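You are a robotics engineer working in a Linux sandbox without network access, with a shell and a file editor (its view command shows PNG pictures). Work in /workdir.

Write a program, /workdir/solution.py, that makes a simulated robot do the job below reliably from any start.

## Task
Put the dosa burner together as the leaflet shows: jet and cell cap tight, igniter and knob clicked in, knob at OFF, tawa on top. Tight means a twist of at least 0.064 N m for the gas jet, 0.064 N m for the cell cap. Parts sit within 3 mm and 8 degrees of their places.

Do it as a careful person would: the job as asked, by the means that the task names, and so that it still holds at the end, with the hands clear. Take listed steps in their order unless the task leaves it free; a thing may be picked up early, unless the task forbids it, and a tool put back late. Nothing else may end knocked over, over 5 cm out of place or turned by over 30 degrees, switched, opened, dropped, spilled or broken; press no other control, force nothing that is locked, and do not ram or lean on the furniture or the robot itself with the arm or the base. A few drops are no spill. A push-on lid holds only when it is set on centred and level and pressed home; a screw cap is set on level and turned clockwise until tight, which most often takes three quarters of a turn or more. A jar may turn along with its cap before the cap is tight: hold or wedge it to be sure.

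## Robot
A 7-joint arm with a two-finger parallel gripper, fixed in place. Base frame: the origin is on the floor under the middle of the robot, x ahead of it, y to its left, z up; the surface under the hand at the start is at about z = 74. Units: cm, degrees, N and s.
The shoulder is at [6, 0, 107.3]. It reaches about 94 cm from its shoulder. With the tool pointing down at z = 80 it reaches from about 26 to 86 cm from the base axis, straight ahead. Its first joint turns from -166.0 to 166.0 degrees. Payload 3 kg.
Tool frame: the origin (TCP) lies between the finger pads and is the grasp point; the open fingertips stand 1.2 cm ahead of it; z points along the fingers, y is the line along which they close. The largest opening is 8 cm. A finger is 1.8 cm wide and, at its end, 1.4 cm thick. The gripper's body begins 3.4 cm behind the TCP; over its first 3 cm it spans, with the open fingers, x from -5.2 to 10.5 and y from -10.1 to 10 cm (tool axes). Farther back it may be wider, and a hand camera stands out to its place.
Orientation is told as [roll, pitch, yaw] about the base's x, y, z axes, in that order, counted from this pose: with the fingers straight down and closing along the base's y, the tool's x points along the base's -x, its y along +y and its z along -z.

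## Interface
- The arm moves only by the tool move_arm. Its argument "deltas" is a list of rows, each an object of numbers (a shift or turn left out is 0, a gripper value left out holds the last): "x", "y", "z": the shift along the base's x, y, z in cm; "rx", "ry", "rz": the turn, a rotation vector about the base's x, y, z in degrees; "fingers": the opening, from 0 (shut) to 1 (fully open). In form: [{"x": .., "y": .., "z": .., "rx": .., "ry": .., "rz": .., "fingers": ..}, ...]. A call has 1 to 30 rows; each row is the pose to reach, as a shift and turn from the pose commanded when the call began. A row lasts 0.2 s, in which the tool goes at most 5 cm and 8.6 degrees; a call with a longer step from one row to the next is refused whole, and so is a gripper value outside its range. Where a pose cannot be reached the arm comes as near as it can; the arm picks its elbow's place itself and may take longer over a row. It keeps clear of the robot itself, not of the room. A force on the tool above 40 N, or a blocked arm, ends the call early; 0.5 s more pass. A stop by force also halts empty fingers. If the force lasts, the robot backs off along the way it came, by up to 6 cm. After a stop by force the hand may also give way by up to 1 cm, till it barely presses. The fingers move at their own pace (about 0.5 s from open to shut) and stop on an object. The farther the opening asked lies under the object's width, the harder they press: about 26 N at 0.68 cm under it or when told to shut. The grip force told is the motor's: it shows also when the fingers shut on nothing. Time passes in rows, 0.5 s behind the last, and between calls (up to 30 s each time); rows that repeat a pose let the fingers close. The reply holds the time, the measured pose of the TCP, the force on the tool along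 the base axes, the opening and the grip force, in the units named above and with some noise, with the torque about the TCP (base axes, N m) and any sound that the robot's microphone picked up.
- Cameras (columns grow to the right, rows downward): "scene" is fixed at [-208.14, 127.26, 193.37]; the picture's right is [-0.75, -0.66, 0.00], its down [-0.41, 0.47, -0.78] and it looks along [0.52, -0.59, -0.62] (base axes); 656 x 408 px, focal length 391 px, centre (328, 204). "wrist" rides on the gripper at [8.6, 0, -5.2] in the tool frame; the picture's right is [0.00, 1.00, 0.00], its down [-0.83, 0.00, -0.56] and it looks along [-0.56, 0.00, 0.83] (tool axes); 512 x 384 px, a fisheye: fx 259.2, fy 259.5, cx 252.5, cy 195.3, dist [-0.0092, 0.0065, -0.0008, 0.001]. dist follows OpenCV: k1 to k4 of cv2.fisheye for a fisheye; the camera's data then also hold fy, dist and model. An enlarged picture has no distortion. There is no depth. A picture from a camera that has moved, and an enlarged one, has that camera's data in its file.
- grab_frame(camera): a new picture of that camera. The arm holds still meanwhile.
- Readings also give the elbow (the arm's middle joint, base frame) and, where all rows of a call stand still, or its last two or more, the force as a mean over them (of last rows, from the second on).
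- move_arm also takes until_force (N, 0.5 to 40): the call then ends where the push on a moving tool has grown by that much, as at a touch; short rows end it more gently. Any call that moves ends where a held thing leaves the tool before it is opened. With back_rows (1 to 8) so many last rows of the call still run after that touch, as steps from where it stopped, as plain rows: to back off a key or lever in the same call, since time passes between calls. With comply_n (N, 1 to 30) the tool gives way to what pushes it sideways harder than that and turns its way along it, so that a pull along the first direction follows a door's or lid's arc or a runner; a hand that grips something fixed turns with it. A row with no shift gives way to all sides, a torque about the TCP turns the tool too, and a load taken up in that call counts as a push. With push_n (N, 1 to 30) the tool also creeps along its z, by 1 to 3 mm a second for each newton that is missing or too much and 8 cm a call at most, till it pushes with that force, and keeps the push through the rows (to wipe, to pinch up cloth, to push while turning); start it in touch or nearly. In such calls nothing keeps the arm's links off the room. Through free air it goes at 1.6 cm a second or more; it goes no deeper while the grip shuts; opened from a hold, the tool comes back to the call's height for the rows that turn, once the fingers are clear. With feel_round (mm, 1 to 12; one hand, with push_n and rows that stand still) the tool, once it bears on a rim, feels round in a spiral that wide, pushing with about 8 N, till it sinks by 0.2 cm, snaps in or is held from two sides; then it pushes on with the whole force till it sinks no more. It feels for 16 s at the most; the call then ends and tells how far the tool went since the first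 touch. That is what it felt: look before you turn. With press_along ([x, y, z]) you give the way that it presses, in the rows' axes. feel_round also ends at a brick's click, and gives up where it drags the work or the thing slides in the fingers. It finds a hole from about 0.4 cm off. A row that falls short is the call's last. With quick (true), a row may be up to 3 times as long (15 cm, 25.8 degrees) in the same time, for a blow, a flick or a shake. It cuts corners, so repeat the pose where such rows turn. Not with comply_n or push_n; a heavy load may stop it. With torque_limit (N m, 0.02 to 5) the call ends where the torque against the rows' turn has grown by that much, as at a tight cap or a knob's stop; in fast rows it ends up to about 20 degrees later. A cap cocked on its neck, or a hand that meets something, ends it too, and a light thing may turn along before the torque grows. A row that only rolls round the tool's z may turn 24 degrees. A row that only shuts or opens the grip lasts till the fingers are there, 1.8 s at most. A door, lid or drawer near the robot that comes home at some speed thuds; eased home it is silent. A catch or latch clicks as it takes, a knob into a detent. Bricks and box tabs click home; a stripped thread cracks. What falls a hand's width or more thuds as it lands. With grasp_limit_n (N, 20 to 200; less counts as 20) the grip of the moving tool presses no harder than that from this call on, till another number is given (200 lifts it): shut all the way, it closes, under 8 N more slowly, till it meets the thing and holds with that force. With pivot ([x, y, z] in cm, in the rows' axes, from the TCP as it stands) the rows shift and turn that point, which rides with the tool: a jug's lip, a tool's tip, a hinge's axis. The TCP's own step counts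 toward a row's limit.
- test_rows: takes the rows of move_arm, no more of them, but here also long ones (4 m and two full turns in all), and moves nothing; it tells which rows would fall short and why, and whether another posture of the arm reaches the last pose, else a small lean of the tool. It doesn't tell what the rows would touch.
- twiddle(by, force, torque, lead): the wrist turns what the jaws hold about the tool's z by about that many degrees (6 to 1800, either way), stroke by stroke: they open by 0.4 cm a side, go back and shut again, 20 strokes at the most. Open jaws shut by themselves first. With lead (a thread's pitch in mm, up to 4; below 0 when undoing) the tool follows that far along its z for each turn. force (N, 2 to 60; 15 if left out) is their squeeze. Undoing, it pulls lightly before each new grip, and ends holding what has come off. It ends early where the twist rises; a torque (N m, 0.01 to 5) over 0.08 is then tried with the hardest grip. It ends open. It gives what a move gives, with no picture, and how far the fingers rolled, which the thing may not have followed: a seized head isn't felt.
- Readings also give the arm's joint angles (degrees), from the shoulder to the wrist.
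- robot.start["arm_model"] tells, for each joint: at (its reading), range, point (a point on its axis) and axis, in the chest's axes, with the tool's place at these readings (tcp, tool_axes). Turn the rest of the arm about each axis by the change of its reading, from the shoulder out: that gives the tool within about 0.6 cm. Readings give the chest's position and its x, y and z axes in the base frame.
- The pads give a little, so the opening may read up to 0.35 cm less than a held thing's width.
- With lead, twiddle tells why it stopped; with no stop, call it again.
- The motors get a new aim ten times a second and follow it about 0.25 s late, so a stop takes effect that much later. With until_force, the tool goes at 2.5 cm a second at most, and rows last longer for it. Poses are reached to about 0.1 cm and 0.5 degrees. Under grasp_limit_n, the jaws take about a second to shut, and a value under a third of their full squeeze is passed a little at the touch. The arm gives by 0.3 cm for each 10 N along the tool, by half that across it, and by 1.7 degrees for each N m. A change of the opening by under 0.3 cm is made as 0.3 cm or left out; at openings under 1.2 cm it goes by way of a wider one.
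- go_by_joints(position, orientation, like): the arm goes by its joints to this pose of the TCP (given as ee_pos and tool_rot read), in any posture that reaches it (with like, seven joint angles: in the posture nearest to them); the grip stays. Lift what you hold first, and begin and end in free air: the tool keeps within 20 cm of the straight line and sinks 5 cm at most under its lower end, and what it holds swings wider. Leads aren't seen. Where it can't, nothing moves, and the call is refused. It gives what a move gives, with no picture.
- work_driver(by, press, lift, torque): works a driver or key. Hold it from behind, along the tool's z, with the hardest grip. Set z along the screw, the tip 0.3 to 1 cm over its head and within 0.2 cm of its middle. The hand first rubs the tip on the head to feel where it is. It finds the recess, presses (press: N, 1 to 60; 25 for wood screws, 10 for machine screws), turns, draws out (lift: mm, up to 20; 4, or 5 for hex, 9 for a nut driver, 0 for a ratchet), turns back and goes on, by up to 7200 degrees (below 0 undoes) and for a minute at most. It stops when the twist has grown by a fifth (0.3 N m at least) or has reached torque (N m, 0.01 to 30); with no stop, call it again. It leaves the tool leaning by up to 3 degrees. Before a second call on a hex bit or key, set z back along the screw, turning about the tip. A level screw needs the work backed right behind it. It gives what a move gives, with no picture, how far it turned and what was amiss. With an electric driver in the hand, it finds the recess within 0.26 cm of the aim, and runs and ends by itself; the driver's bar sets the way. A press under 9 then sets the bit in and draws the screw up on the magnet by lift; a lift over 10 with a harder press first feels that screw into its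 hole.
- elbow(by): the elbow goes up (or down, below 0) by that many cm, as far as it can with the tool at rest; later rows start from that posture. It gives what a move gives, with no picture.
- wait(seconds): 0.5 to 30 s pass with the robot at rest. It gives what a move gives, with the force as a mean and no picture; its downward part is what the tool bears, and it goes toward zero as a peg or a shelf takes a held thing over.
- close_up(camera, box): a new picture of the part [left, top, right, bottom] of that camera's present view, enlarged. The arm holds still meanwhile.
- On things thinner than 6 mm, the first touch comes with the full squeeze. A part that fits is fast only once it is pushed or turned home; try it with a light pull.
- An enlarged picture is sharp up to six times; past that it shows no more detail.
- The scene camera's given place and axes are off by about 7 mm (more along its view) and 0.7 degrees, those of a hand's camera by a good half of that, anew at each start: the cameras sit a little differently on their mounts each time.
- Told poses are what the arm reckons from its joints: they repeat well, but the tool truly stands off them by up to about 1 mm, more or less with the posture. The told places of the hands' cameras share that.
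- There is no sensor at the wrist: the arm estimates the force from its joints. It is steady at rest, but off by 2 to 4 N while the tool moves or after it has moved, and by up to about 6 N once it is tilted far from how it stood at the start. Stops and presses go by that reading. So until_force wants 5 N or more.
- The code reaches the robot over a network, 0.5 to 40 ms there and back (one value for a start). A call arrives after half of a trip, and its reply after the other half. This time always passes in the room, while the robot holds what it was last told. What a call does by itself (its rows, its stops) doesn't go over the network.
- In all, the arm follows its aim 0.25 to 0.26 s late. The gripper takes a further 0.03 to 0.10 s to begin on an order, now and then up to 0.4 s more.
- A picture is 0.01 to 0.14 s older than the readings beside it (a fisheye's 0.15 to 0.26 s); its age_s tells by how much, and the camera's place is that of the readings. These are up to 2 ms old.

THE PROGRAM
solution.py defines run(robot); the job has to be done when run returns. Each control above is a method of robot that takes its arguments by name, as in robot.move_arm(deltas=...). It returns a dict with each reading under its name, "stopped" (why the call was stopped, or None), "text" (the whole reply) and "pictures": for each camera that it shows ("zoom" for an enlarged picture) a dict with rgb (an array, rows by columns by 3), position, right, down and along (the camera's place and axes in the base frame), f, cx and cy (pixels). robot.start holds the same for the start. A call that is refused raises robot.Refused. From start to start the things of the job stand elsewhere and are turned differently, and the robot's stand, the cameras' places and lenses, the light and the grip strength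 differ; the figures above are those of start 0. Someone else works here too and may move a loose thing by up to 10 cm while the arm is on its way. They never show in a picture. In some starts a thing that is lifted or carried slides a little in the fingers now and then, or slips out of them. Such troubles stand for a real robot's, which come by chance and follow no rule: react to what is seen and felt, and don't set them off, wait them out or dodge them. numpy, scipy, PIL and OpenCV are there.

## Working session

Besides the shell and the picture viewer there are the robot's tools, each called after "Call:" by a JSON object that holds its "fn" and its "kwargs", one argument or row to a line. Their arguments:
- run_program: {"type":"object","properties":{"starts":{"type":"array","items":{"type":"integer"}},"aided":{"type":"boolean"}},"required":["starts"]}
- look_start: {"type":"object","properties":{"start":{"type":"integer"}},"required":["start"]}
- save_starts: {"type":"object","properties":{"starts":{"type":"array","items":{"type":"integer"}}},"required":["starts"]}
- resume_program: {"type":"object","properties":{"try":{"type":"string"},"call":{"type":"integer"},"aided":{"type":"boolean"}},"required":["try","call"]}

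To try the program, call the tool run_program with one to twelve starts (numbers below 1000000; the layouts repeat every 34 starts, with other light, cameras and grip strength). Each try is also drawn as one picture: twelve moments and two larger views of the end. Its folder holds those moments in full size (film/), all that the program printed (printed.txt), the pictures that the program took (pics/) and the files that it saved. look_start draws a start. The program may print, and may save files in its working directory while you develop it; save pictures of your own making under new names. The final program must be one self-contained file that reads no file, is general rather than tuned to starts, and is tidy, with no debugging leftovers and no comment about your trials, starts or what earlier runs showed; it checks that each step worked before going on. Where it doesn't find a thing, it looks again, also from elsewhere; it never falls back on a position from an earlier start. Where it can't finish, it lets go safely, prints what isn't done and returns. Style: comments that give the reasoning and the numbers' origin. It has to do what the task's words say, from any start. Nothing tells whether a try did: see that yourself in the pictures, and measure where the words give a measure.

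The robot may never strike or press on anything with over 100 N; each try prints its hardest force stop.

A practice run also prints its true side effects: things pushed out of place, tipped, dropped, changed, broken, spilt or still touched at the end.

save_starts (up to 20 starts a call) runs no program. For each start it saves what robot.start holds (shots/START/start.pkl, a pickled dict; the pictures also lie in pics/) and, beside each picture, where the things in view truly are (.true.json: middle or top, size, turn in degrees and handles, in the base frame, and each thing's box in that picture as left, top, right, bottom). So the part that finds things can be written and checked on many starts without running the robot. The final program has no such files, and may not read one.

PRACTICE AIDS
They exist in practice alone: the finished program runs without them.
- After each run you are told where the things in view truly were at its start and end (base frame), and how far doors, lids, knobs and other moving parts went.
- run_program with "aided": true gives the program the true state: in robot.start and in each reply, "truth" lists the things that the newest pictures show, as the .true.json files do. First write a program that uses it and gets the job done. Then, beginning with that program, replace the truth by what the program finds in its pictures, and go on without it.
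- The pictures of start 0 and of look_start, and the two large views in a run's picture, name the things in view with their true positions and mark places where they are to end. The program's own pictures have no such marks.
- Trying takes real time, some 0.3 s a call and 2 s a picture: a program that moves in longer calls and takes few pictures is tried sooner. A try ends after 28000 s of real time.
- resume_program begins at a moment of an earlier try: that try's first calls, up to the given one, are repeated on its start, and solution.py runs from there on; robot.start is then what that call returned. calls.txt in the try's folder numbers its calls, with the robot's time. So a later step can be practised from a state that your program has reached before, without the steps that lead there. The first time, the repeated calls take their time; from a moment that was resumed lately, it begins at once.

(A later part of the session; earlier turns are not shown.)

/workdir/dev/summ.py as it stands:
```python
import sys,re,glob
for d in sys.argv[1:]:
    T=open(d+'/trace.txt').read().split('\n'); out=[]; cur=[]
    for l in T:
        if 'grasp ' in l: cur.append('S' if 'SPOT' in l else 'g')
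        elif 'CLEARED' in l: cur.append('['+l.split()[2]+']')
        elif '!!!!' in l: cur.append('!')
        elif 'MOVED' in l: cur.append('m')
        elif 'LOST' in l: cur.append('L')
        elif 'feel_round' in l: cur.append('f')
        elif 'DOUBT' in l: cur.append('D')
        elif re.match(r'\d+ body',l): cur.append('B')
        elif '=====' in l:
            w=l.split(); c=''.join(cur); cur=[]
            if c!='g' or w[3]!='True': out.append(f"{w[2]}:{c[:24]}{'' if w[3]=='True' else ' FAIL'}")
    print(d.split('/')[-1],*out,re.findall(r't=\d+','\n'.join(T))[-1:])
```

Call:
{"fn": "run_program", "kwargs": {
  "starts": [120,121,122,123,124,125,126,127,128,129,130,131],
  "aided": true
}}

```text
start 120: the program ran to its end; ended at 2058 s after 1272 calls; force stops 0; side effects: none; picture: runs/043_start120/film.png
truly, at the start (base frame, cm): steel burner body middle [56.0, 37.5, 78.7], turned -43.0 degrees; drip pan middle [24.7, 61.8, 75.7], turned -55.0 degrees; burner cup middle [43.6, 55.5, 76.3], turned -55.0 degrees; flame ring middle [36.6, 50.6, 75.8], turned -55.0 degrees; burner top middle [30.2, 45.7, 75.7], turned -55.0 degrees; round pan stand middle [40.9, 72.2, 78.0], turned -55.0 degrees; igniter cell middle [79.4, 8.7, 77.5], turned -47.0 degrees; black iron tawa middle [78.2, 20.4, 77.4], turned -137.0 degrees; gas jet middle [38.8, 58.3, 75.7], turned -55.0 degrees; spark igniter middle [52.7, 58.5, 75.6], turned 118.0 degrees; gas knob middle [73.4, 4.1, 76.2], turned -47.0 degrees; cell cap middle [62.8, 17.2, 75.9], turned -47.0 degrees; parts board middle [36.2, 62.8, 75.1], turned -55.0 degrees
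truly, at the end (base frame, cm): steel burner body middle [56.0, 37.4, 78.7], turned -43.0 degrees; drip pan middle [57.0, 38.5, 81.9], turned -43.0 degrees; burner cup middle [57.0, 38.5, 83.1], turned -3.0 degrees; flame ring middle [57.0, 38.5, 84.6], turned -113.0 degrees; burner top middle [55.2, 37.6, 86.2], turned -49.0 degrees; round pan stand middle [40.9, 72.2, 78.0], turned -55.0 degrees; black iron tawa middle [78.2, 20.4, 77.4], turned -137.0 degrees; gas knob middle [58.2, 20.3, 75.9], turned -29.0 degrees; cell cap middle [43.3, 34.3, 82.1], turned -131.0 degrees; parts board middle [77.8, 20.0, 75.1], turned -47.0 degrees
open ['top', 'knob']

start 121: the program ran to its end; ended at 1443 s after 1033 calls; force stops 0; side effects: none; picture: runs/043_start121/film.png
truly, at the start (base frame, cm): steel burner body middle [55.1, 45.7, 78.7], turned -44.0 degrees; drip pan middle [17.1, 65.1, 75.7], turned 29.0 degrees; burner cup middle [41.7, 59.1, 76.3], turned -45.0 degrees; flame ring middle [35.6, 53.0, 75.8], turned -45.0 degrees; burner top middle [26.7, 47.5, 75.7], turned -179.0 degrees; round pan stand middle [36.2, 75.1, 78.0], turned -45.0 degrees; igniter cell middle [76.4, 14.0, 77.5], turned -46.0 degrees; black iron tawa middle [74.9, 25.8, 77.4], turned -136.0 degrees; gas jet middle [36.6, 61.0, 75.7], turned -45.0 degrees; spark igniter middle [46.8, 68.9, 75.6], turned -12.0 degrees; gas knob middle [70.6, 9.3, 76.2], turned -46.0 degrees; cell cap middle [59.6, 22.0, 75.9], turned -46.0 degrees; parts board middle [33.2, 65.1, 75.1], turned -45.0 degrees
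truly, at the end (base frame, cm): steel burner body middle [55.0, 45.7, 78.7], turned -44.0 degrees; drip pan middle [56.0, 46.6, 81.9], turned -44.0 degrees; burner cup middle [56.0, 46.6, 83.1], turned -111.0 degrees; flame ring middle [56.1, 46.6, 84.6], turned 16.0 degrees; burner top middle [56.1, 46.6, 85.5], turned -144.0 degrees; round pan stand middle [36.2, 75.1, 78.0], turned -45.0 degrees; black iron tawa middle [80.9, 25.2, 77.4], turned -135.0 degrees; gas knob middle [52.6, 32.8, 82.7], turned -44.0 degrees; cell cap middle [42.3, 42.8, 82.1], turned -82.0 degrees; parts board middle [74.5, 25.4, 75.1], turned -46.0 degrees
open []

start 122: the program ran to its end; ended at 2582 s after 2141 calls; force stops 0; side effects: none; picture: runs/043_start122/film.png
truly, at the start (base frame, cm): steel burner body middle [53.1, 36.1, 78.7], turned -45.0 degrees; drip pan middle [17.5, 57.4, 75.7], turned 23.0 degrees; burner cup middle [41.7, 52.0, 76.3], turned -45.0 degrees; flame ring middle [35.6, 46.0, 75.8], turned -45.0 degrees; burner top middle [32.1, 38.6, 75.7], turned 92.0 degrees; round pan stand middle [36.2, 68.0, 78.0], turned -45.0 degrees; igniter cell middle [75.7, 5.1, 77.5], turned -51.0 degrees; black iron tawa middle [75.3, 17.0, 77.4], turned -141.0 degrees; gas jet middle [33.1, 53.3, 75.7], turned 54.0 degrees; spark igniter middle [46.5, 60.6, 75.6], turned 157.0 degrees; gas knob middle [69.4, 1.0, 76.2], turned -51.0 degrees; cell cap middle [59.7, 14.7, 75.9], turned -51.0 degrees; parts board middle [33.2, 58.0, 75.1], turned -45.0 degrees
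truly, at the end (base frame, cm): steel burner body middle [53.1, 36.1, 78.7], turned -45.0 degrees; drip pan middle [54.1, 37.1, 81.9], turned -45.0 degrees; burner cup middle [54.2, 37.1, 83.1], turned 7.0 degrees; flame ring middle [54.2, 37.1, 84.6], turned 37.0 degrees; burner top middle [54.2, 37.1, 85.5], turned 109.0 degrees; round pan stand middle [36.2, 68.0, 78.0], turned -45.0 degrees; igniter cell middle [40.3, 33.5, 80.1], turned -9.0 degrees; black iron tawa middle [75.3, 17.0, 77.4], turned -141.0 degrees; gas knob middle [56.7, 13.4, 76.2], turned -175.0 degrees; cell cap middle [45.4, 28.4, 82.1], turned 180.0 degrees; parts board middle [74.9, 16.6, 75.1], turned -51.0 degrees
open ['cap', 'knob']

start 123: the program crashed; ended at 322 s after 308 calls; force stops 0; side effects: none; picture: runs/043_start123/film.png
truly, at the start (base frame, cm): steel burner body middle [52.5, 33.9, 78.7], turned -46.0 degrees; drip pan middle [21.9, 55.3, 75.7], turned -49.0 degrees; burner cup middle [41.3, 51.0, 76.3], turned -49.0 degrees; flame ring middle [33.2, 46.3, 75.8], turned -91.0 degrees; burner top middle [26.8, 39.3, 75.7], turned -93.0 degrees; round pan stand middle [36.9, 67.3, 78.0], turned -49.0 degrees; igniter cell middle [77.8, 5.5, 77.5], turned -47.0 degrees; black iron tawa middle [76.5, 17.2, 77.4], turned -137.0 degrees; gas jet middle [36.3, 53.2, 75.7], turned -49.0 degrees; spark igniter middle [49.2, 61.7, 75.6], turned 37.0 degrees; gas knob middle [71.9, 0.8, 76.2], turned -47.0 degrees; cell cap middle [61.1, 13.7, 75.9], turned -47.0 degrees
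truly, at the end (base frame, cm): steel burner body middle [52.5, 33.9, 78.7], turned -46.0 degrees; drip pan middle [21.9, 55.3, 75.7], turned -49.0 degrees; burner cup middle [41.3, 51.0, 76.3], turned -49.0 degrees; flame ring middle [33.2, 46.3, 75.8], turned -91.0 degrees; burner top middle [26.8, 39.3, 75.7], turned -93.0 degrees; round pan stand middle [36.9, 67.3, 78.0], turned -49.0 degrees; igniter cell middle [77.8, 5.5, 77.5], turned -47.0 degrees; black iron tawa middle [76.5, 17.2, 77.4], turned -137.0 degrees; gas jet middle [44.5, 26.1, 81.9], turned -20.0 degrees; spark igniter middle [49.2, 61.7, 75.6], turned 37.0 degrees; gas knob middle [71.9, 0.8, 76.2], turned -47.0 degrees; cell cap middle [61.1, 13.7, 75.9], turned -47.0 degrees; parts board middle [33.2, 57.5, 75.1], turned -49.0 degrees; parts board middle [76.1, 16.8, 75.1], turned -47.0 degrees
Traceback (most recent call last):
  File "solution.py", line 2232, in run
    try: _run(Logged(robot))
         ~~~~^^^^^^^^^^^^^^^
  File "solution.py", line 2259, in _run
    job.leave(); p('open',job.open_steps()[:-2])
    ~~~~~~~~~^^
  File "solution.py", line 2098, in leave
    self.arm.rise_to(108)
    ~~~~~~~~~~~~~~~~^^^^^
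  File "solution.py", line 973, in rise_to
    self.move(goal.moved(unit((SHOULDER - goal.p) * (1, 1, 0)) * 1.2 * max(0, stretch(goal) - 70.5)))
    ~~~~~~~~~^^^^^^^^^^^^^^^^^^^^^^^^^^^^^^^^^^^^^^^^^^^^^^^^^^^^^^^^^^^^^^^^^^^^^^^^^^^^^^^^^^^^^^^^
  File "solution.py", line 967, in move
    raise Trouble(f"the arm stopped on its way: {why}")
<run_path>.Trouble: the arm stopped on its way: the pose is out of reach

start 124: the program ran to its end; ended at 2004 s after 1350 calls; force stops 1, the hardest at 40 N; side effects: none; picture: runs/043_start124/film.png
truly, at the start (base frame, cm): steel burner body middle [49.6, 39.7, 78.7], turned -45.0 degrees; drip pan middle [14.4, 58.0, 75.7], turned -141.0 degrees; burner cup middle [36.0, 56.5, 76.3], turned -50.0 degrees; flame ring middle [29.4, 51.0, 75.8], turned -50.0 degrees; burner top middle [23.8, 43.5, 75.7], turned 147.0 degrees; round pan stand middle [31.9, 73.0, 78.0], turned -50.0 degrees; black iron tawa middle [71.0, 19.7, 77.4], turned -133.0 degrees; gas jet middle [27.7, 59.6, 75.7], turned -41.0 degrees; spark igniter middle [42.9, 62.6, 77.0], turned -50.0 degrees; gas knob middle [67.6, 3.0, 76.2], turned -43.0 degrees; cell cap middle [55.9, 15.2, 75.9], turned -43.0 degrees
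truly, at the end (base frame, cm): steel burner body middle [49.5, 39.6, 78.7], turned -45.0 degrees; drip pan middle [50.6, 40.6, 81.9], turned -44.0 degrees; burner cup middle [50.5, 40.6, 83.1], turned -102.0 degrees; flame ring middle [50.5, 40.6, 84.6], turned -95.0 degrees; burner top middle [50.5, 40.6, 85.5], turned -137.0 degrees; round pan stand middle [31.9, 73.0, 78.0], turned -50.0 degrees; black iron tawa middle [71.0, 19.7, 77.4], turned -133.0 degrees; spark igniter middle [71.6, 53.4, 74.6], turned 8.0 degrees; gas knob middle [46.9, 26.8, 82.7], turned -45.0 degrees; cell cap middle [36.7, 37.0, 82.1], turned 27.0 degrees; parts board middle [70.6, 19.3, 75.1], turned -43.0 degrees
open ['igniter']

start 125: the program ran to its end; ended at 1182 s after 761 calls; force stops 0; side effects: none; picture: runs/043_start125/film.png
truly, at the start (base frame, cm): steel burner body middle [57.6, 34.4, 78.7], turned -45.0 degrees; drip pan middle [23.0, 53.4, 75.7], turned -122.0 degrees; burner cup middle [44.5, 48.6, 76.3], turned -50.0 degrees; flame ring middle [37.9, 43.0, 75.8], turned -50.0 degrees; burner top middle [27.6, 38.1, 75.7], turned -50.0 degrees; round pan stand middle [40.3, 65.0, 78.0], turned -50.0 degrees; black iron tawa middle [77.0, 16.1, 77.4], turned -135.0 degrees; gas jet middle [39.5, 50.9, 75.7], turned -50.0 degrees; gas knob middle [72.9, -0.4, 76.2], turned -45.0 degrees; cell cap middle [61.7, 12.1, 75.9], turned -45.0 degrees; parts board middle [36.5, 55.2, 75.1], turned -50.0 degrees
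truly, at the end (base frame, cm): steel burner body middle [57.5, 34.4, 78.7], turned -45.0 degrees; drip pan middle [58.5, 35.3, 81.9], turned -43.0 degrees; burner cup middle [58.5, 35.4, 83.1], turned 2.0 degrees; flame ring middle [58.5, 35.5, 84.6], turned 2.0 degrees; burner top middle [58.5, 35.5, 85.5], turned -81.0 degrees; round pan stand middle [40.3, 65.0, 78.0], turned -50.0 degrees; black iron tawa middle [77.0, 16.1, 77.4], turned -135.0 degrees; gas knob middle [54.9, 21.6, 82.7], turned -45.0 degrees; cell cap middle [44.8, 31.8, 82.1], turned -92.0 degrees; parts board middle [76.5, 15.7, 75.1], turned -45.0 degrees
open []

start 126: the program ran to its end; ended at 1033 s after 704 calls; force stops 0; side effects: none; picture: runs/043_start126/film.png
truly, at the start (base frame, cm): steel burner body middle [48.0, 46.4, 78.7], turned -44.0 degrees; drip pan middle [13.5, 64.3, 75.7], turned -39.0 degrees; burner cup middle [34.6, 60.7, 76.3], turned -44.0 degrees; flame ring middle [26.9, 57.0, 75.8], turned 136.0 degrees; burner top middle [18.2, 48.8, 75.7], turned -162.0 degrees; round pan stand middle [28.9, 76.6, 78.0], turned -44.0 degrees; igniter cell middle [71.8, 13.4, 77.5], turned -39.0 degrees; black iron tawa middle [68.9, 24.9, 77.4], turned -129.0 degrees; gas jet middle [29.4, 62.5, 75.7], turned -44.0 degrees; spark igniter middle [41.5, 69.5, 75.6], turned -151.0 degrees; gas knob middle [66.5, 8.0, 76.2], turned -39.0 degrees; cell cap middle [54.1, 19.4, 75.9], turned -39.0 degrees; parts board middle [68.5, 24.4, 75.1], turned -39.0 degrees
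truly, at the end (base frame, cm): steel burner body middle [47.9, 46.3, 78.7], turned -44.0 degrees; drip pan middle [48.9, 47.4, 81.9], turned -43.0 degrees; burner cup middle [48.9, 47.4, 83.1], turned 24.0 degrees; flame ring middle [48.9, 47.4, 84.6], turned 92.0 degrees; burner top middle [49.0, 47.3, 85.5], turned -124.0 degrees; round pan stand middle [28.8, 76.5, 78.0], turned -45.0 degrees; black iron tawa middle [68.9, 24.9, 77.4], turned -129.0 degrees; gas knob middle [45.6, 33.4, 82.7], turned -45.0 degrees; cell cap middle [35.2, 43.4, 82.1], turned -8.0 degrees; parts board middle [68.5, 24.4, 75.1], turned -39.0 degrees
open ['igniter']

start 127: the program crashed; ended at 752 s after 557 calls; force stops 0; side effects: none; picture: runs/043_start127/film.png
truly, at the start (base frame, cm): steel burner body middle [36.9, 42.0, 78.7], turned -46.0 degrees; drip pan middle [2.6, 62.6, 75.7], turned 177.0 degrees; burner cup middle [27.2, 58.9, 76.3], turned -47.0 degrees; flame ring middle [21.8, 52.6, 75.8], turned -148.0 degrees; burner top middle [13.7, 46.7, 75.7], turned 134.0 degrees; round pan stand middle [22.9, 78.0, 78.0], turned 114.0 degrees; igniter cell middle [61.5, 13.6, 77.5], turned -48.0 degrees; black iron tawa middle [60.5, 25.4, 77.4], turned -138.0 degrees; gas jet middle [20.1, 59.6, 75.7], turned 67.0 degrees; spark igniter middle [33.9, 70.0, 75.6], turned -153.0 degrees; gas knob middle [55.5, 9.1, 76.2], turned -48.0 degrees; cell cap middle [45.0, 22.3, 75.9], turned -48.0 degrees; parts board middle [60.0, 25.0, 75.1], turned -48.0 degrees
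truly, at the end (base frame, cm): steel burner body middle [36.8, 41.9, 78.7], turned -46.0 degrees; drip pan middle [37.8, 42.9, 81.9], turned -47.0 degrees; burner cup middle [13.0, 54.0, 76.3], turned -62.0 degrees; flame ring middle [16.7, 63.5, 75.8], turned -88.0 degrees; burner top middle [13.7, 46.7, 75.7], turned 134.0 degrees; round pan stand middle [22.9, 78.0, 78.0], turned 114.0 degrees; black iron tawa middle [60.5, 25.4, 77.4], turned -138.0 degrees; gas jet middle [37.8, 42.9, 83.5], turned -45.0 degrees; spark igniter middle [29.1, 34.7, 81.8], turned 162.0 degrees; cell cap middle [45.0, 22.3, 75.9], turned -48.0 degrees; parts board middle [60.0, 25.0, 75.1], turned -48.0 degrees; parts board middle [18.9, 65.1, 75.1], turned -47.0 degrees
Traceback (most recent call last):
  File "solution.py", line 2232, in run
    try: _run(Logged(robot))
         ~~~~^^^^^^^^^^^^^^^
  File "solution.py", line 2259, in _run
    job.leave(); p('open',job.open_steps()[:-2])
    ~~~~~~~~~^^
  File "solution.py", line 2098, in leave
    self.arm.rise_to(108)
    ~~~~~~~~~~~~~~~~^^^^^
  File "solution.py", line 973, in rise_to
    self.move(goal.moved(unit((SHOULDER - goal.p) * (1, 1, 0)) * 1.2 * max(0, stretch(goal) - 70.5)))
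    ~~~~~~~~~^^^^^^^^^^^^^^^^^^^^^^^^^^^^^^^^^^^^^^^^^^^^^^^^^^^^^^^^^^^^^^^^^^^^^^^^^^^^^^^^^^^^^^^^
  File "solution.py", line 967, in move
    raise Trouble(f"the arm stopped on its way: {why}")
<run_path>.Trouble: the arm stopped on its way: the pose is out of reach

start 128: the program ran to its end; ended at 1264 s after 932 calls; force stops 0; side effects: none; picture: runs/043_start128/film.png
truly, at the start (base frame, cm): steel burner body middle [43.6, 42.3, 78.7], turned -45.0 degrees; drip pan middle [15.3, 64.5, 75.7], turned -48.0 degrees; burner cup middle [34.7, 60.6, 76.3], turned -48.0 degrees; flame ring middle [26.0, 56.1, 75.8], turned 2.0 degrees; burner top middle [21.1, 48.3, 75.7], turned 56.0 degrees; round pan stand middle [30.0, 76.8, 78.0], turned -48.0 degrees; igniter cell middle [70.8, 12.5, 77.5], turned -40.0 degrees; black iron tawa middle [68.1, 24.1, 77.4], turned -130.0 degrees; gas jet middle [29.7, 62.8, 75.7], turned -48.0 degrees; spark igniter middle [45.3, 66.4, 75.6], turned 58.0 degrees; gas knob middle [65.5, 7.2, 76.2], turned -40.0 degrees; cell cap middle [53.3, 18.8, 75.9], turned -40.0 degrees; parts board middle [67.7, 23.6, 75.1], turned -40.0 degrees
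truly, at the end (base frame, cm): steel burner body middle [43.6, 42.2, 78.7], turned -44.0 degrees; drip pan middle [44.5, 43.2, 81.9], turned -45.0 degrees; burner cup middle [44.6, 43.2, 83.1], turned -99.0 degrees; flame ring middle [44.6, 43.3, 84.6], turned 63.0 degrees; burner top middle [44.7, 43.3, 85.5], turned 108.0 degrees; round pan stand middle [30.0, 76.8, 78.0], turned -48.0 degrees; black iron tawa middle [69.1, 32.0, 77.4], turned -130.0 degrees; gas knob middle [41.1, 29.4, 82.7], turned -44.0 degrees; cell cap middle [30.8, 39.4, 82.1], turned 21.0 degrees; parts board middle [67.7, 23.6, 75.1], turned -40.0 degrees
open []

start 129: the program ran to its end; ended at 1118 s after 777 calls; force stops 0; side effects: none; picture: runs/043_start129/film.png
truly, at the start (base frame, cm): steel burner body middle [55.4, 30.4, 78.7], turned -44.0 degrees; drip pan middle [18.0, 46.1, 75.7], turned 21.0 degrees; burner cup middle [40.0, 44.2, 76.3], turned -48.0 degrees; flame ring middle [33.7, 38.5, 75.8], turned -48.0 degrees; burner top middle [26.7, 34.7, 75.7], turned 71.0 degrees; round pan stand middle [34.7, 63.1, 78.0], turned -61.0 degrees; black iron tawa middle [76.7, 8.7, 77.4], turned -143.0 degrees; gas jet middle [35.0, 46.4, 75.7], turned -48.0 degrees; spark igniter middle [44.0, 50.9, 75.6], turned -175.0 degrees; gas knob middle [70.3, -7.1, 76.2], turned -53.0 degrees; cell cap middle [61.1, 7.0, 75.9], turned -53.0 degrees; parts board middle [31.9, 50.6, 75.1], turned -48.0 degrees
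truly, at the end (base frame, cm): steel burner body middle [55.3, 30.4, 78.7], turned -43.0 degrees; drip pan middle [56.3, 31.4, 81.9], turned -43.0 degrees; burner cup middle [56.3, 31.4, 83.1], turned -114.0 degrees; flame ring middle [56.3, 31.5, 84.6], turned -2.0 degrees; burner top middle [56.3, 31.5, 85.5], turned 85.0 degrees; round pan stand middle [34.7, 63.1, 78.0], turned -61.0 degrees; black iron tawa middle [76.7, 8.7, 77.4], turned -143.0 degrees; gas knob middle [53.1, 17.5, 82.7], turned -43.0 degrees; cell cap middle [42.6, 27.4, 82.1], turned -31.0 degrees; parts board middle [76.3, 8.4, 75.1], turned -53.0 degrees
open []

start 130: the program ran to its end; ended at 1199 s after 800 calls; force stops 0; side effects: none; picture: runs/043_start130/film.png
truly, at the start (base frame, cm): steel burner body middle [51.3, 42.8, 78.7], turned -43.0 degrees; drip pan middle [18.9, 62.6, 75.7], turned 37.0 degrees; burner cup middle [40.3, 59.3, 76.3], turned -46.0 degrees; flame ring middle [34.1, 53.3, 75.8], turned -46.0 degrees; burner top middle [28.6, 47.5, 75.7], turned -46.0 degrees; round pan stand middle [33.3, 76.8, 78.0], turned 124.0 degrees; igniter cell middle [77.1, 12.7, 77.5], turned -45.0 degrees; black iron tawa middle [75.4, 24.4, 77.4], turned -135.0 degrees; spark igniter middle [50.7, 68.0, 75.6], turned -145.0 degrees; gas knob middle [71.2, 7.9, 76.2], turned -45.0 degrees; cell cap middle [60.1, 20.6, 75.9], turned -45.0 degrees; parts board middle [75.0, 24.0, 75.1], turned -45.0 degrees
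truly, at the end (base frame, cm): steel burner body middle [51.3, 42.7, 78.7], turned -43.0 degrees; drip pan middle [52.3, 43.7, 81.9], turned -43.0 degrees; burner cup middle [52.3, 43.7, 83.1], turned -111.0 degrees; flame ring middle [52.3, 43.7, 84.6], turned 17.0 degrees; burner top middle [52.4, 43.7, 85.5], turned 3.0 degrees; round pan stand middle [33.3, 76.8, 78.0], turned 124.0 degrees; black iron tawa middle [77.2, 32.3, 77.4], turned -135.0 degrees; gas knob middle [49.0, 29.8, 82.7], turned -44.0 degrees; cell cap middle [38.6, 39.7, 82.1], turned -122.0 degrees; parts board middle [75.0, 24.0, 75.1], turned -45.0 degrees
open []

start 131: the program crashed; ended at 895 s after 701 calls; force stops 0; side effects: none; picture: runs/043_start131/film.png
truly, at the start (base frame, cm): steel burner body middle [48.9, 46.1, 78.7], turned -49.0 degrees; drip pan middle [12.8, 60.6, 75.7], turned 34.0 degrees; burner cup middle [34.9, 62.0, 76.3], turned -41.0 degrees; flame ring middle [29.3, 55.5, 75.8], turned -41.0 degrees; burner top middle [24.0, 45.8, 75.7], turned -48.0 degrees; round pan stand middle [28.2, 77.5, 78.0], turned -41.0 degrees; black iron tawa middle [68.4, 25.4, 77.4], turned -132.0 degrees; gas jet middle [29.6, 63.5, 75.7], turned -41.0 degrees; spark igniter middle [40.6, 71.8, 75.6], turned -161.0 degrees; gas knob middle [65.2, 8.6, 76.2], turned -42.0 degrees; cell cap middle [53.3, 20.6, 75.9], turned -42.0 degrees; parts board middle [26.0, 67.3, 75.1], turned -41.0 degrees
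truly, at the end (base frame, cm): 
Traceback (most recent call last):
  File "solution.py", line 2232, in run
    try: _run(Logged(robot))
         ~~~~^^^^^^^^^^^^^^^
  File "solution.py", line 2259, in _run
    job.leave(); p('open',job.open_steps()[:-2])
    ~~~~~~~~~^^
  File "solution.py", line 2098, in leave
    self.arm.rise_to(108)
    ~~~~~~~~~~~~~~~~^^^^^
  File "solution.py", line 973, in rise_to
    self.move(goal.moved(unit((SHOULDER - goal.p) * (1, 1, 0)) * 1.2 * max(0, stretch(goal) - 70.5)))
    ~~~~~~~~~^^^^^^^^^^^^^^^^^^^^^^^^^^^^^^^^^^^^^^^^^^^^^^^^^^^^^^^^^^^^^^^^^^^^^^^^^^^^^^^^^^^^^^^^
  File "solution.py", line 967, in move
    raise Trouble(f"the arm stopped on its way: {why}")
<run_path>.Trouble: the arm stopped on its way: the pose is out of reach
```

```bash
cd /workdir && ls runs | tail -15 && wc -l dev/src/*.py && python3 dev/summ.py runs/043_*
```

```text
042_start114
042_start115
042_start117
043_start120
043_start121
043_start122
043_start123
043_start124
043_start125
043_start126
043_start127
043_start128
043_start129
043_start130
043_start131
    79 dev/src/10_head.py
   125 dev/src/20_shapes.py
   158 dev/src/25_parts.py
   195 dev/src/30_vision.py
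   263 dev/src/35_search.py
   210 dev/src/50_arm.py
   189 dev/src/55_room.py
   364 dev/src/60_job.py
   525 dev/src/70_work.py
  2108 total
043_start120 jet:Bg!Lg igniter:S!LSg cell:g!LS!LSS!g!LLLLLLLLLLLLL cap:g!Lg ['t=1792']
043_start121 jet:Bg!Lg igniter:S!L[cup]S!LSg top:g!Lg!Lg cell:g!L[tawa]Sg!g!g!g!gf cap:g!Lg knob:S!LSg ['t=1437']
043_start122 jet:Bg!Lg!Lg igniter:S!LS!L[cup]Sgf top:g!Lg!Lg cell:g!Lg ['t=881']
043_start123 []
043_start124 jet:Bg!Lg!Lg cup:g!LLLLLLLLLLLLLLLLLLLL!! top:g!Lg cell:g!Lg cap:g!Lg knob:g!Lgf ['t=1998']
043_start125 jet:Bg!Lmg igniter:S!LSg top:g!Lg cell:g!LSg!gf cap:g!Lg knob:g!LSg ['t=1176']
043_start126 jet:B[cup]g!Lg cup:S!LL!!!!!!!!!g top:g!Lg cell:g!Lg cap:g!Lg knob:g!Lgf ['t=1027']
043_start127 jet:Bg!L[ring]g![cup]Sg ['t=435']
043_start128 jet:Bg!LSSg igniter:LLLS!LSg top:g!Lg cell:g!L[tawa]Sg!gf cap:g!Lg knob:g!Lgf ['t=1258']
043_start129 jet:Bg!Lg igniter:S!LSgf top:g!Lg cell:g!Lg cap:Lg!Lg knob:g!LSSgf ['t=1113']
043_start130 jet:Bg!Lg igniter:S!LSg top:g!Lg cell:g!L[tawa]Sg!gf cap:g!Lg knob:g!LSg ['t=1193']
043_start131 pan:Bg!LL!!!!!!!!!g igniter:S!L![cup]!Sg top:g!Lg ['t=747']
```

```bash
cd /workdir && cat dev/src/10_head.py dev/src/50_arm.py dev/src/55_room.py
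```

```text
"""Assemble the dosa burner in the order of its leaflet."""
from collections import Counter
from itertools import product
from typing import NamedTuple

import cv2
import numpy as np
from scipy.optimize import least_squares
from scipy.spatial import cKDTree
from scipy.spatial.transform import Rotation

UP = np.array([0.0, 0.0, 1.0])
TOOL_DOWN = np.diag([-1.0, 1.0, -1.0])      # tool axes at roll = pitch = yaw = 0


def turn(axis, degrees):
    """Rotation matrix about 'x', 'y', 'z' or about a vector."""
    axis = np.eye(3)["xyz".index(axis)] if isinstance(axis, str) else unit(axis)
    return Rotation.from_rotvec(axis * degrees, degrees=True).as_matrix()


def from_rotvec(degrees):
    return Rotation.from_rotvec(degrees, degrees=True).as_matrix()


def to_rotvec(matrix):
    return Rotation.from_matrix(matrix).as_rotvec(degrees=True)


def unit(v):
    v = np.asarray(v, float)
    return v / (np.linalg.norm(v, axis=-1, keepdims=True) + 1e-12)


def wrap(angle, period=360.0):
    return (angle + period / 2) % period - period / 2


def bearing(v):
    return float(np.degrees(np.arctan2(v[1], v[0])))


def angle_between(a, b):
    return float(np.degrees(np.arccos(np.clip(unit(a) @ unit(b), -1, 1))))


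class Pose:
    """A place p and axes R; calling it maps local points into the parent frame."""

    def __init__(self, p=(0, 0, 0), R=np.eye(3)):
        self.p, self.R = np.array(p, float), np.array(R, float)

    def __call__(self, points):
        return np.asarray(points, float) @ self.R.T + self.p

    def __matmul__(self, other):
        return Pose(self(other.p), self.R @ other.R)

    def inv(self):
        return Pose(-self.R.T @ self.p, self.R.T)

    def moved(self, shift):
        return Pose(self.p + shift, self.R)

    def raised(self, height):
        return self.moved(UP * height)

    @property
    def yaw(self):
        return bearing(self.R[:, 0])

    @property
    def tilt(self):
        return angle_between(self.R[:, 2], UP)


def level(p, yaw=0.0):
    return Pose(p, turn("z", yaw))


# ---------------------------------------------------------------- the arm

SHOULDER = np.array([6.0, 0.0, 107.3])
TIP = 1.2                   # the fingertips stand this far ahead of the TCP
FULL_WIDTH = 8.0
# Sideways all things slide away, downwards none does. The arm gives 1 cm for 33 N and stops 0.25 s
# after it has met 40 N, so at this speed (cm/s) even a blind hit stays at 90 N.
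SINKING = 6.0
# The wrist camera in the tool frame, as the robot's description gives it.
CAMERA = Pose((8.6, 0, -5.2), np.column_stack([(0, 1, 0), (-0.827, 0, -0.562), (-0.562, 0, 0.827)]))


class Trouble(Exception):
    """A step did not go as it should."""


class Missing(Trouble):
    """The whole table has been searched in vain."""


def azimuth(p):
    return bearing(p - SHOULDER)


def tool_pose(p, yaw, pitch=0.0):
    """Fingers down, the camera behind them as seen along yaw; pitch > 0 points them ahead."""
    return Pose(p, turn("z", yaw) @ turn("y", -pitch) @ TOOL_DOWN)


def aimed_at(spot, yaw, pitch, distance):
    """The tool pose at which the camera has a spot a little above the picture's middle, clear of the fingers."""
    return tool_pose(spot, yaw, pitch) @ Pose(-CAMERA(distance * unit((0, -0.12, 1))))


def stereo(tool, aside):
    return [tool @ Pose((0, y, 0)) for y in (-aside, aside)]


def lean_and_yaw(pose):
    """Splits a tool pose into its lean off the vertical (rotation vector) and its yaw. The yaw
    is counted so that it never crosses the last joint's stop, 225 degrees left of the arm."""
    z = pose.R[:, 2]
    lean = unit(np.cross(-UP, z)) * angle_between(-UP, z)
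    yaw = bearing(-(from_rotvec(lean).T @ pose.R)[:, 0])
    middle = azimuth(pose.p) + 45
    return lean, middle + wrap(yaw - middle)


def lean_of(pose):
    return 180 - pose.tilt


def twist_of(pose):
    return lean_and_yaw(pose)[1] - azimuth(pose.p)


def stretch(pose):
    """Distance from shoulder to wrist. By the arm model the wrist lies 20.7 behind the TCP and
    8.8 beside the tool's axis, and the elbow is straight at 71.9."""
    d = pose((0, 0, -20.7)) - SHOULDER
    along = d @ pose.R[:, 2]
    return float(np.hypot(along, np.sqrt(d @ d - along ** 2) - 8.8))


def reachable(pose):
    """The last joint allows a twist of -119 to 209 degrees; pointing down, the tool reaches in to 26."""
    return stretch(pose) < 71.7 and -100 < twist_of(pose) < 200 and np.hypot(*pose.p[:2]) > 27


def path(start, goal, speed, ease=True):
    """Poses for the rows along a straight line; speed in cm/s."""
    (lean0, yaw0), (lean1, yaw1) = lean_and_yaw(start), lean_and_yaw(goal)
    degrees = abs(yaw1 - yaw0) + np.linalg.norm(lean1 - lean0)
    seconds = max(np.linalg.norm(goal.p - start.p) / speed, (start.p[2] - goal.p[2]) / SINKING)
    rows = max(seconds / 0.2, degrees / min(7.5, 0.6 * speed), 1)
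    n = int(np.ceil(rows * (1.25 if ease else 1)))
    pace = np.minimum(1, np.minimum(np.arange(n) + 0.5, n - 0.5 - np.arange(n)) / (0.2 * n)) if ease else np.ones(n)
    return [Pose(start.p + s * (goal.p - start.p),
                 from_rotvec(lean0 + s * (lean1 - lean0)) @ turn("z", yaw0 + s * (yaw1 - yaw0)) @ TOOL_DOWN)
            for s in np.cumsum(pace) / pace.sum()]


class Arm:
    """Turns goals in the base frame into calls, and keeps the latest readings."""

    def __init__(self, robot):
        self.robot = robot
        self.mount, self.tint = np.zeros(6), np.zeros(2)
        self.clicks = 0             # how many snaps the microphone has picked up
        self.read(robot.start)
        self.aim = self.tool        # the pose last commanded, from which rows count
        self.lens = self.picture().data

    def ask(self, control, **arguments):
        try:
            return getattr(self.robot, control)(**arguments)
        except self.robot.Refused as refusal:
            raise Trouble(f"{control} was refused: {refusal}") from None

    def read(self, reply):
        R = Rotation.from_euler("xyz", reply["tool_rot"], degrees=True).as_matrix() @ TOOL_DOWN
        self.tool, self.width, self.joints = Pose(reply["ee_pos"], R), reply["width"], reply["joint angles"]
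        self.burden = -reply["contact_force"][2]
        self.clicks += any(sound in str(reply.get("heard", "")) for sound in ("snap", "click"))
        return reply

    def call(self, control, **arguments):
        """A control that leaves the arm at a pose of its own choosing."""
        reply = self.read(self.ask(control, **arguments))
        self.aim = self.tool
        return reply

    def rows(self, poses):
        return [dict(zip(("x", "y", "z", "rx", "ry", "rz"),
                         map(float, np.r_[p.p - self.aim.p, to_rotvec(p.R @ self.aim.R.T)]))) for p in poses]

    def manages(self, goal):
        """Whether the joints allow a strong lean or the last centimetre of reach, which only the robot can tell."""
        if lean_of(goal) < 20 and stretch(goal) < 70.9:
            return True
        poses = path(self.aim, goal.raised(8), 22, ease=False)[::-3][::-1] + [goal]
        return "every row is in reach" in self.ask("test_rows", deltas=self.rows(poses))["text"]

    def follow(self, poses, width=None, **options):
        """One row for each pose. Returns why the arm stopped early, or None."""
        for first in range(0, len(poses), 20):      # 20 rows stay under half a turn
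            batch = poses[first:first + 20]
            rows = self.rows(batch)
            if width is not None:
                for row in rows:
                    row["fingers"] = float(np.clip(width / FULL_WIDTH, 0, 1))
            reply = self.read(self.ask("move_arm", deltas=rows, **options))
            why = reply["stopped"] or ("the pose is out of reach" if "out of reach" in reply["text"] else None)
            self.aim = self.tool if why or "push_n" in options else batch[-1]
            if why:
                return why
        return None

    def move(self, *goals, speed=22.0, width=None):
        """Through free air, by way of all goals."""
        poses = []
        for goal in goals:
            poses += path(poses[-1] if poses else self.aim, goal, speed)
        why = self.follow(poses, width)
        if why:
            raise Trouble(f"the arm stopped on its way: {why}")

    def rise_to(self, z):
        """Straight up, and as much towards the shoulder as a stretched arm needs for that."""
        if self.aim.p[2] < z:
            goal = self.aim.raised(z - self.aim.p[2])
            self.move(goal.moved(unit((SHOULDER - goal.p) * (1, 1, 0)) * 1.2 * max(0, stretch(goal) - 70.5)))

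    def wait(self, seconds=0.5):
        self.read(self.ask("wait", seconds=seconds))

    def rest(self):
        """A halt in free air. There the arm stands where it is told, so the count starts afresh."""
        self.wait()
        self.aim = self.tool

    def settle(self):
        """Lets the arm come to rest and takes out what is left of its lag."""
        goal = self.aim
        self.wait()
        if np.linalg.norm(self.tool.p - goal.p) > 0.02 or np.linalg.norm(to_rotvec(self.tool.R @ goal.R.T)) > 0.25:
            self.aim = self.tool
            self.follow([goal] * 3)

    def lower(self, distance, force, speed=0.8, up=UP):
        """Straight down till the push has grown by force. True if it did."""
        why = self.follow(path(self.aim, self.aim.moved(-distance * up), speed, ease=False), until_force=force)
        if why and ("left the tool" in why or "out of reach" in why):
            raise Trouble(why)
        return bool(why)

    def grip(self, width):
        self.follow([self.aim] * 3, width)

    def untangle(self):
        """Long turns and leans swing the elbow out to the side, where the joints meet their stops
        sooner. High above the table the arm goes back to a posture in one upright plane."""
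        if abs(self.joints[2]) > 50 or abs(self.joints[4]) > 60:
            heading = azimuth(self.aim.p)
            high = tool_pose(SHOULDER + turn("z", heading) @ (42, 0, 5), heading)
            self.rise_to(100)
            self.move(high)
            self.call("go_by_joints", position=high.p.tolist(), orientation=[0, 0, heading],
                      like=[heading, -20, 0, 130, 0, 60, 0])

    def picture(self):
        picture = self.ask("grab_frame", camera="wrist")["pictures"]["wrist"]
        return View(picture, self.mount, self.tool, self.width, self.tint)

    def close_up(self, points, margin):
        """An enlarged picture that holds these points and margin cm round them."""
        lens = self.lens
        camera = self.tool @ CAMERA @ Pose(self.mount[3:], from_rotvec(self.mount[:3]))
        q = camera.inv()(np.reshape(points, (-1, 3)))
        uv = np.array([lens["cx"], lens["cy"]]) + lens["f"] * fisheye_map(q, lens["dist"])
        pad = (margin * lens["f"] / np.linalg.norm(q, axis=1))[:, None]
        size = np.array(lens["rgb"].shape[1::-1])
        low, high = (uv - pad).min(0), (uv + pad).max(0)
        half = np.clip((high - low).max() / 2, 40, 180)     # 80 px give the sixfold that is still sharp
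        middle = np.clip((low + high) / 2, half, size - half)
        box = [int(v) for v in np.r_[middle - half, middle + half]]
        picture = self.ask("close_up", camera="wrist", box=box)["pictures"]["zoom"]
        return View(picture, self.mount, self.tool, self.width, self.tint)


# ---------------------------------------------------------------- keeping the hand clear

SHEET_CORE = np.array([(-SHEET_X, SHEET_FRONT), (SHEET_X, SHEET_BACK)]) + [[CORNER], [-CORNER]]


def off_sheet(points):
    """From the sheet without its rounded margin to each point; both in the body's frame."""
    return points[..., :2] - np.clip(points[..., :2], *SHEET_CORE)


def sheet_rim():
    outside = dots(21, 0, 240) + (0, SHEET_CORE[:, 1].mean(), 0)
    square = np.clip(outside, (-SHEET_X, SHEET_FRONT, 0), (SHEET_X, SHEET_BACK, 0))
    off = off_sheet(square)
    return square + np.c_[CORNER * unit(off) - off, np.zeros(len(off))]


SHEET_RIM = sheet_rim()
LEAFLET = np.array([(x, LEAFLET_Y, z) for x in range(-10, 50, 2) for z in range(-6, 12, 2)])


def hand_outline(width):
    """The hand as seen from ahead: rectangles (x from, to, y from, to) and how far each reaches
    along z. A finger thickens from 1.4 at its tip to 2.7; then come the palm in two steps, the block
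    behind it and the camera. The spans are the robot's description, the depths are measured by touch."""
    w = width / 2
    fingers = [(-0.9, 0.9, *sorted((s * w, s * (w + thick))), front)
               for thick, front in ((1.5, TIP), (1.75, 0.9), (2.0, 0.3), (2.3, -0.4), (2.7, -1.2)) for s in (-1, 1)]
    return np.array(fingers + [(-2.0, 2.0, -10.2, 10.2, -3.4), (-3.2, 3.2, -10.2, 10.2, -4.8),
                               (-5.2, 0, -2.3, 2.3, -4.45), (0, 10.5, -2.5, 2.5, -4.8)])


def hand_corners(width):
    return np.array([(x, y, front) for *sides, front in hand_outline(width) for x in sides[:2] for y in sides[2:]])


def clearance(tool, width, points):
    """Least distance of the points from the hand, and from its way in along the tool's z; 3 at most."""
    q = tool.inv()(points)
    q = q[(q[:, 2] < TIP + 3) & (np.abs(q[:, 0] - 2.6) < 11) & (np.abs(q[:, 1]) < 13.5)]
    if not len(q):
        return 3.0
    box = hand_outline(width)[:, None]
    gaps = np.stack([np.maximum(box[..., 0] - q[:, 0], q[:, 0] - box[..., 1]),
                     np.maximum(box[..., 2] - q[:, 1], q[:, 1] - box[..., 3]), q[:, 2] - box[..., 4]])
    return float(min(3.0, np.min(np.linalg.norm(np.maximum(gaps, 0), axis=0) + np.minimum(gaps.max(0), 0))))


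def way_out(tool):
    """The steepest way up along the pads' faces, on which they slide past what is between them."""
    return unit(UP - tool.R[2, 1] * tool.R[:, 1])


def room_for(tool, width, points):
    """Clearance of a hand on its way down to a pose."""
    heights = (0,) if lean_of(tool) < 3 else (0, 0.8, 2, 4)
    return min(clearance(tool.moved(h * way_out(tool)), width, points) for h in heights)


# Ways of doing a thing are compared by costs; 1 is about as bad as a finger that comes within 3.5 mm of something.
def posture_cost(tool):
    """An upright hand on a bent arm is the most accurate, and the camera was calibrated at little twist."""
    if not reachable(tool):
        return np.inf
    return lean_of(tool) / 45 + abs(twist_of(tool)) / 500 + 1.5 * max(0, stretch(tool) - 70.8)


def room_cost(room):
    """Things are known to 0.2 cm, so less room than that may be a touch, and -0.2 surely is."""
    return max(0, 1 - room) + 12 * max(0, 0.35 - room) + 0.05 * (3 - room) if room > -0.2 else np.inf


def near(points, spot, distance):
    return points[np.linalg.norm(points[:, :2] - spot[:2], axis=1) < distance]


def within(points, pose, low, high, margin=0.0):
    """Which points lie over or under the rectangle from low to high in the pose's frame."""
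    q = pose.inv()(points)[..., :2]
    return np.all((q > np.subtract(low, margin)) & (q < np.add(high, margin)), axis=-1)


# ---------------------------------------------------------------- ways to take hold

MOST_LEAN = 47      # beyond this the palm meets the surface on which the fingertips stand
UPRIGHT = 35        # a part that is tilted less can be taken as if it stood


class Grasp(NamedTuple):
    held: Pose          # the part in the tool frame, once the fingers are shut
    width: float        # the opening then
    kind: tuple         # grasps of one kind can go to the same goals
    seats: bool         # whether the part can go straight into its seat
    cost: float = 0.0
    askew: Pose = Pose()    # how the tool stands off that until the fingers have shut and set the part square
    spare: float = 1.4      # how much wider the fingers are on the way in

    def tool(self, pose):
        return pose @ self.held.inv() @ self.askew

    @property
    def opening(self):
        return min(FULL_WIDTH, self.width + self.spare)


def pinch(name, slant, tips):
    """The tool in a round part's frame, its z turned by slant from the part's -z towards its x. From
    the head or the foot the pads' corners stop short of the far end, and from the side short of the
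    far flank, so that they miss the surface on which the part stands or lies."""
    s, c = np.sin(np.radians(slant)), np.cos(np.radians(slant))
    past = 0.9 * s      # how far the pads' front edge passes the axis; they are 1.8 wide
    if 45 <= slant <= 135:
        past = min(past, radius_of(name) - 0.1 - 0.9 * abs(c))
    if slant <= 45:
        z = (SIDE_TIPS.get(name, tips) if slant == 45 else tips) + 0.9 * s
    elif slant < 135:
        z = waist_of(name) - past * c / s
    else:
        z = 2 * middle_of(name)[2] - 0.12 - 0.9 * s
    return tool_pose((past, 0, z), 0, slant) @ Pose((0, 0, -TIP))


def round_grasps(name, pose, tips, width, spins=None):
    """Across a diameter. A part that lies is taken with a level line between the fingers."""
    standing = abs(wrap(pose.tilt, 180)) < UPRIGHT
    if spins is None:
        spins = bearing(pose.R.T @ -UP) + np.arange(0, 360, 7.5 if standing else 360)
    for slant in range(0, 181, 15):
        # A screw is turned about the tool's own axis; the others go in slantwise too. A stubby part
        # that has fallen over is stood up first, as it sits too askew in the pads.
        seats = slant <= (0 if name in PITCH_MM else 45) and (pose.tilt < UPRIGHT or name in LONG + WIDE)
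        for flip in (0, 180) if slant % 180 or not standing else (0,):
            tool = pinch(name, slant, tips) @ level((0, 0, 0), flip)
            for spin in spins:
                kind = (width, slant, flip, spin if name in PERIOD and seats else 0)
                yield Grasp((level((0, 0, 0), spin) @ tool).inv(), width, kind, seats)


def end_grasps(name, across):
    """By the two ends of a part that lies, given the upright grasp across it. So the hand can lean across it."""
    length = 2 * middle_of(name)[2]
    square = Pose(R=turn("z", 90) @ across.held.R) @ Pose(-middle_of(name))
    for lean in (0, -5, 5, -9, 9, -15, 15, -30, 30):
        # As in pinch(), the pads' lowest corner stays 0.1 above the surface. The axis is near that corner.
        s, c = np.sin(np.radians(lean)), np.cos(np.radians(lean))
        past = (radius_of(name) - 0.1 - 0.9 * abs(s) + 0.85 * s * s) / c
        held = Pose((0.85 * s, 0, TIP - past), turn("y", lean)) @ square
        yield Grasp(held, length - 0.1, (length, lean, across.kind[2]), False, 1.3)


def eased(name, pose, grasp, skews, leans, cost_of_roll):
    """For a slim part that lies close to something or far away: the grasp off the pads' middle, turned
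    about the vertical, leaning a little more or less, or with the hand rolled so that one finger
    is the lower. Each degree of lean or roll gains 0.3 of reach."""
    up = grasp.tool(pose).R.T @ UP
    along, centre = unit(np.cross((0, 1, 0), up)), grasp.held(UP * waist_of(name))
    for skew, lean, roll in product(skews, leans, (0, -3, 3, -5, 5, -8, 8)):
        askew = Pose(centre, turn(up, skew) @ turn(along, roll)) @ Pose(-centre)
        held = Pose(centre, turn("y", lean)) @ Pose(-centre) @ grasp.held
        for shift in (0, -0.4, 0.4):
            yield grasp._replace(held=held.moved(shift * along), askew=askew, spare=grasp.spare + abs(skew) / 30,
                                 cost=grasp.cost + abs(shift) + abs(skew) / 25 + abs(lean) / 10 + cost_of_roll * abs(roll))


def grasps(name, pose):
    """All ways to take a part as it stands, with the fingers wide and narrow on their way in."""
    tips, width = HOLDS[name]
    if name == "tawa":
        # The round handle would let 8 N of pan swing down. Held by the flat strap, with the hand
        # leaning 8 degrees, the handle bears on the camera's housing and the pan hangs level.
        ways = [Grasp((level((12.8, 0, 0), 180) @ pinch(name, 8, tips)).inv(), width, (width, 8), True)]
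    elif name == "stand":
        # One of its four arms near the inner end, so that the stand hangs nearly level.
        ways = [way._replace(held=way.held @ Pose((-4.7, 0, 0)) @ level((0, 0, 0), arm)) for arm in (45, 135, 225, 315)
                for way in round_grasps(name, pose, tips, width, (0, 180)) if way.kind[1] <= 15]
    elif name == "knob":
        ways = [way._replace(kind=way.kind[:3], seats=False, cost=0.5) for way in round_grasps(name, pose, *KNOB_BASE)]
        ways += [way for way in round_grasps(name, pose, tips, width, (90, 270)) if way.seats]      # by its bar
    else:
        ways = list(round_grasps(name, pose, tips, width))
    ways = [way for way in ways if lean_of(way.tool(pose)) < MOST_LEAN]
    if radius_of(name) < 1.5 and abs(pose.tilt - 90) < 15:
        ends = [end for way in ways if way.kind[1] == 90 for end in end_grasps(name, way)]
        ways = [way for way in ways if abs(way.kind[1] - 90) > 30] + \
               [other for way in ways if abs(way.kind[1] - 90) <= 30
                for other in eased(name, pose, way, (0, -12, 12, -24, 24), (0, -5, 5), 0)] + \
               [other for way in ends for other in eased(name, pose, way, (0,), (0,), 0.6)]    # a high pad misses its end
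    return ways + [way._replace(spare=way.spare - 0.6, cost=way.cost + 0.45) for way in ways]
```

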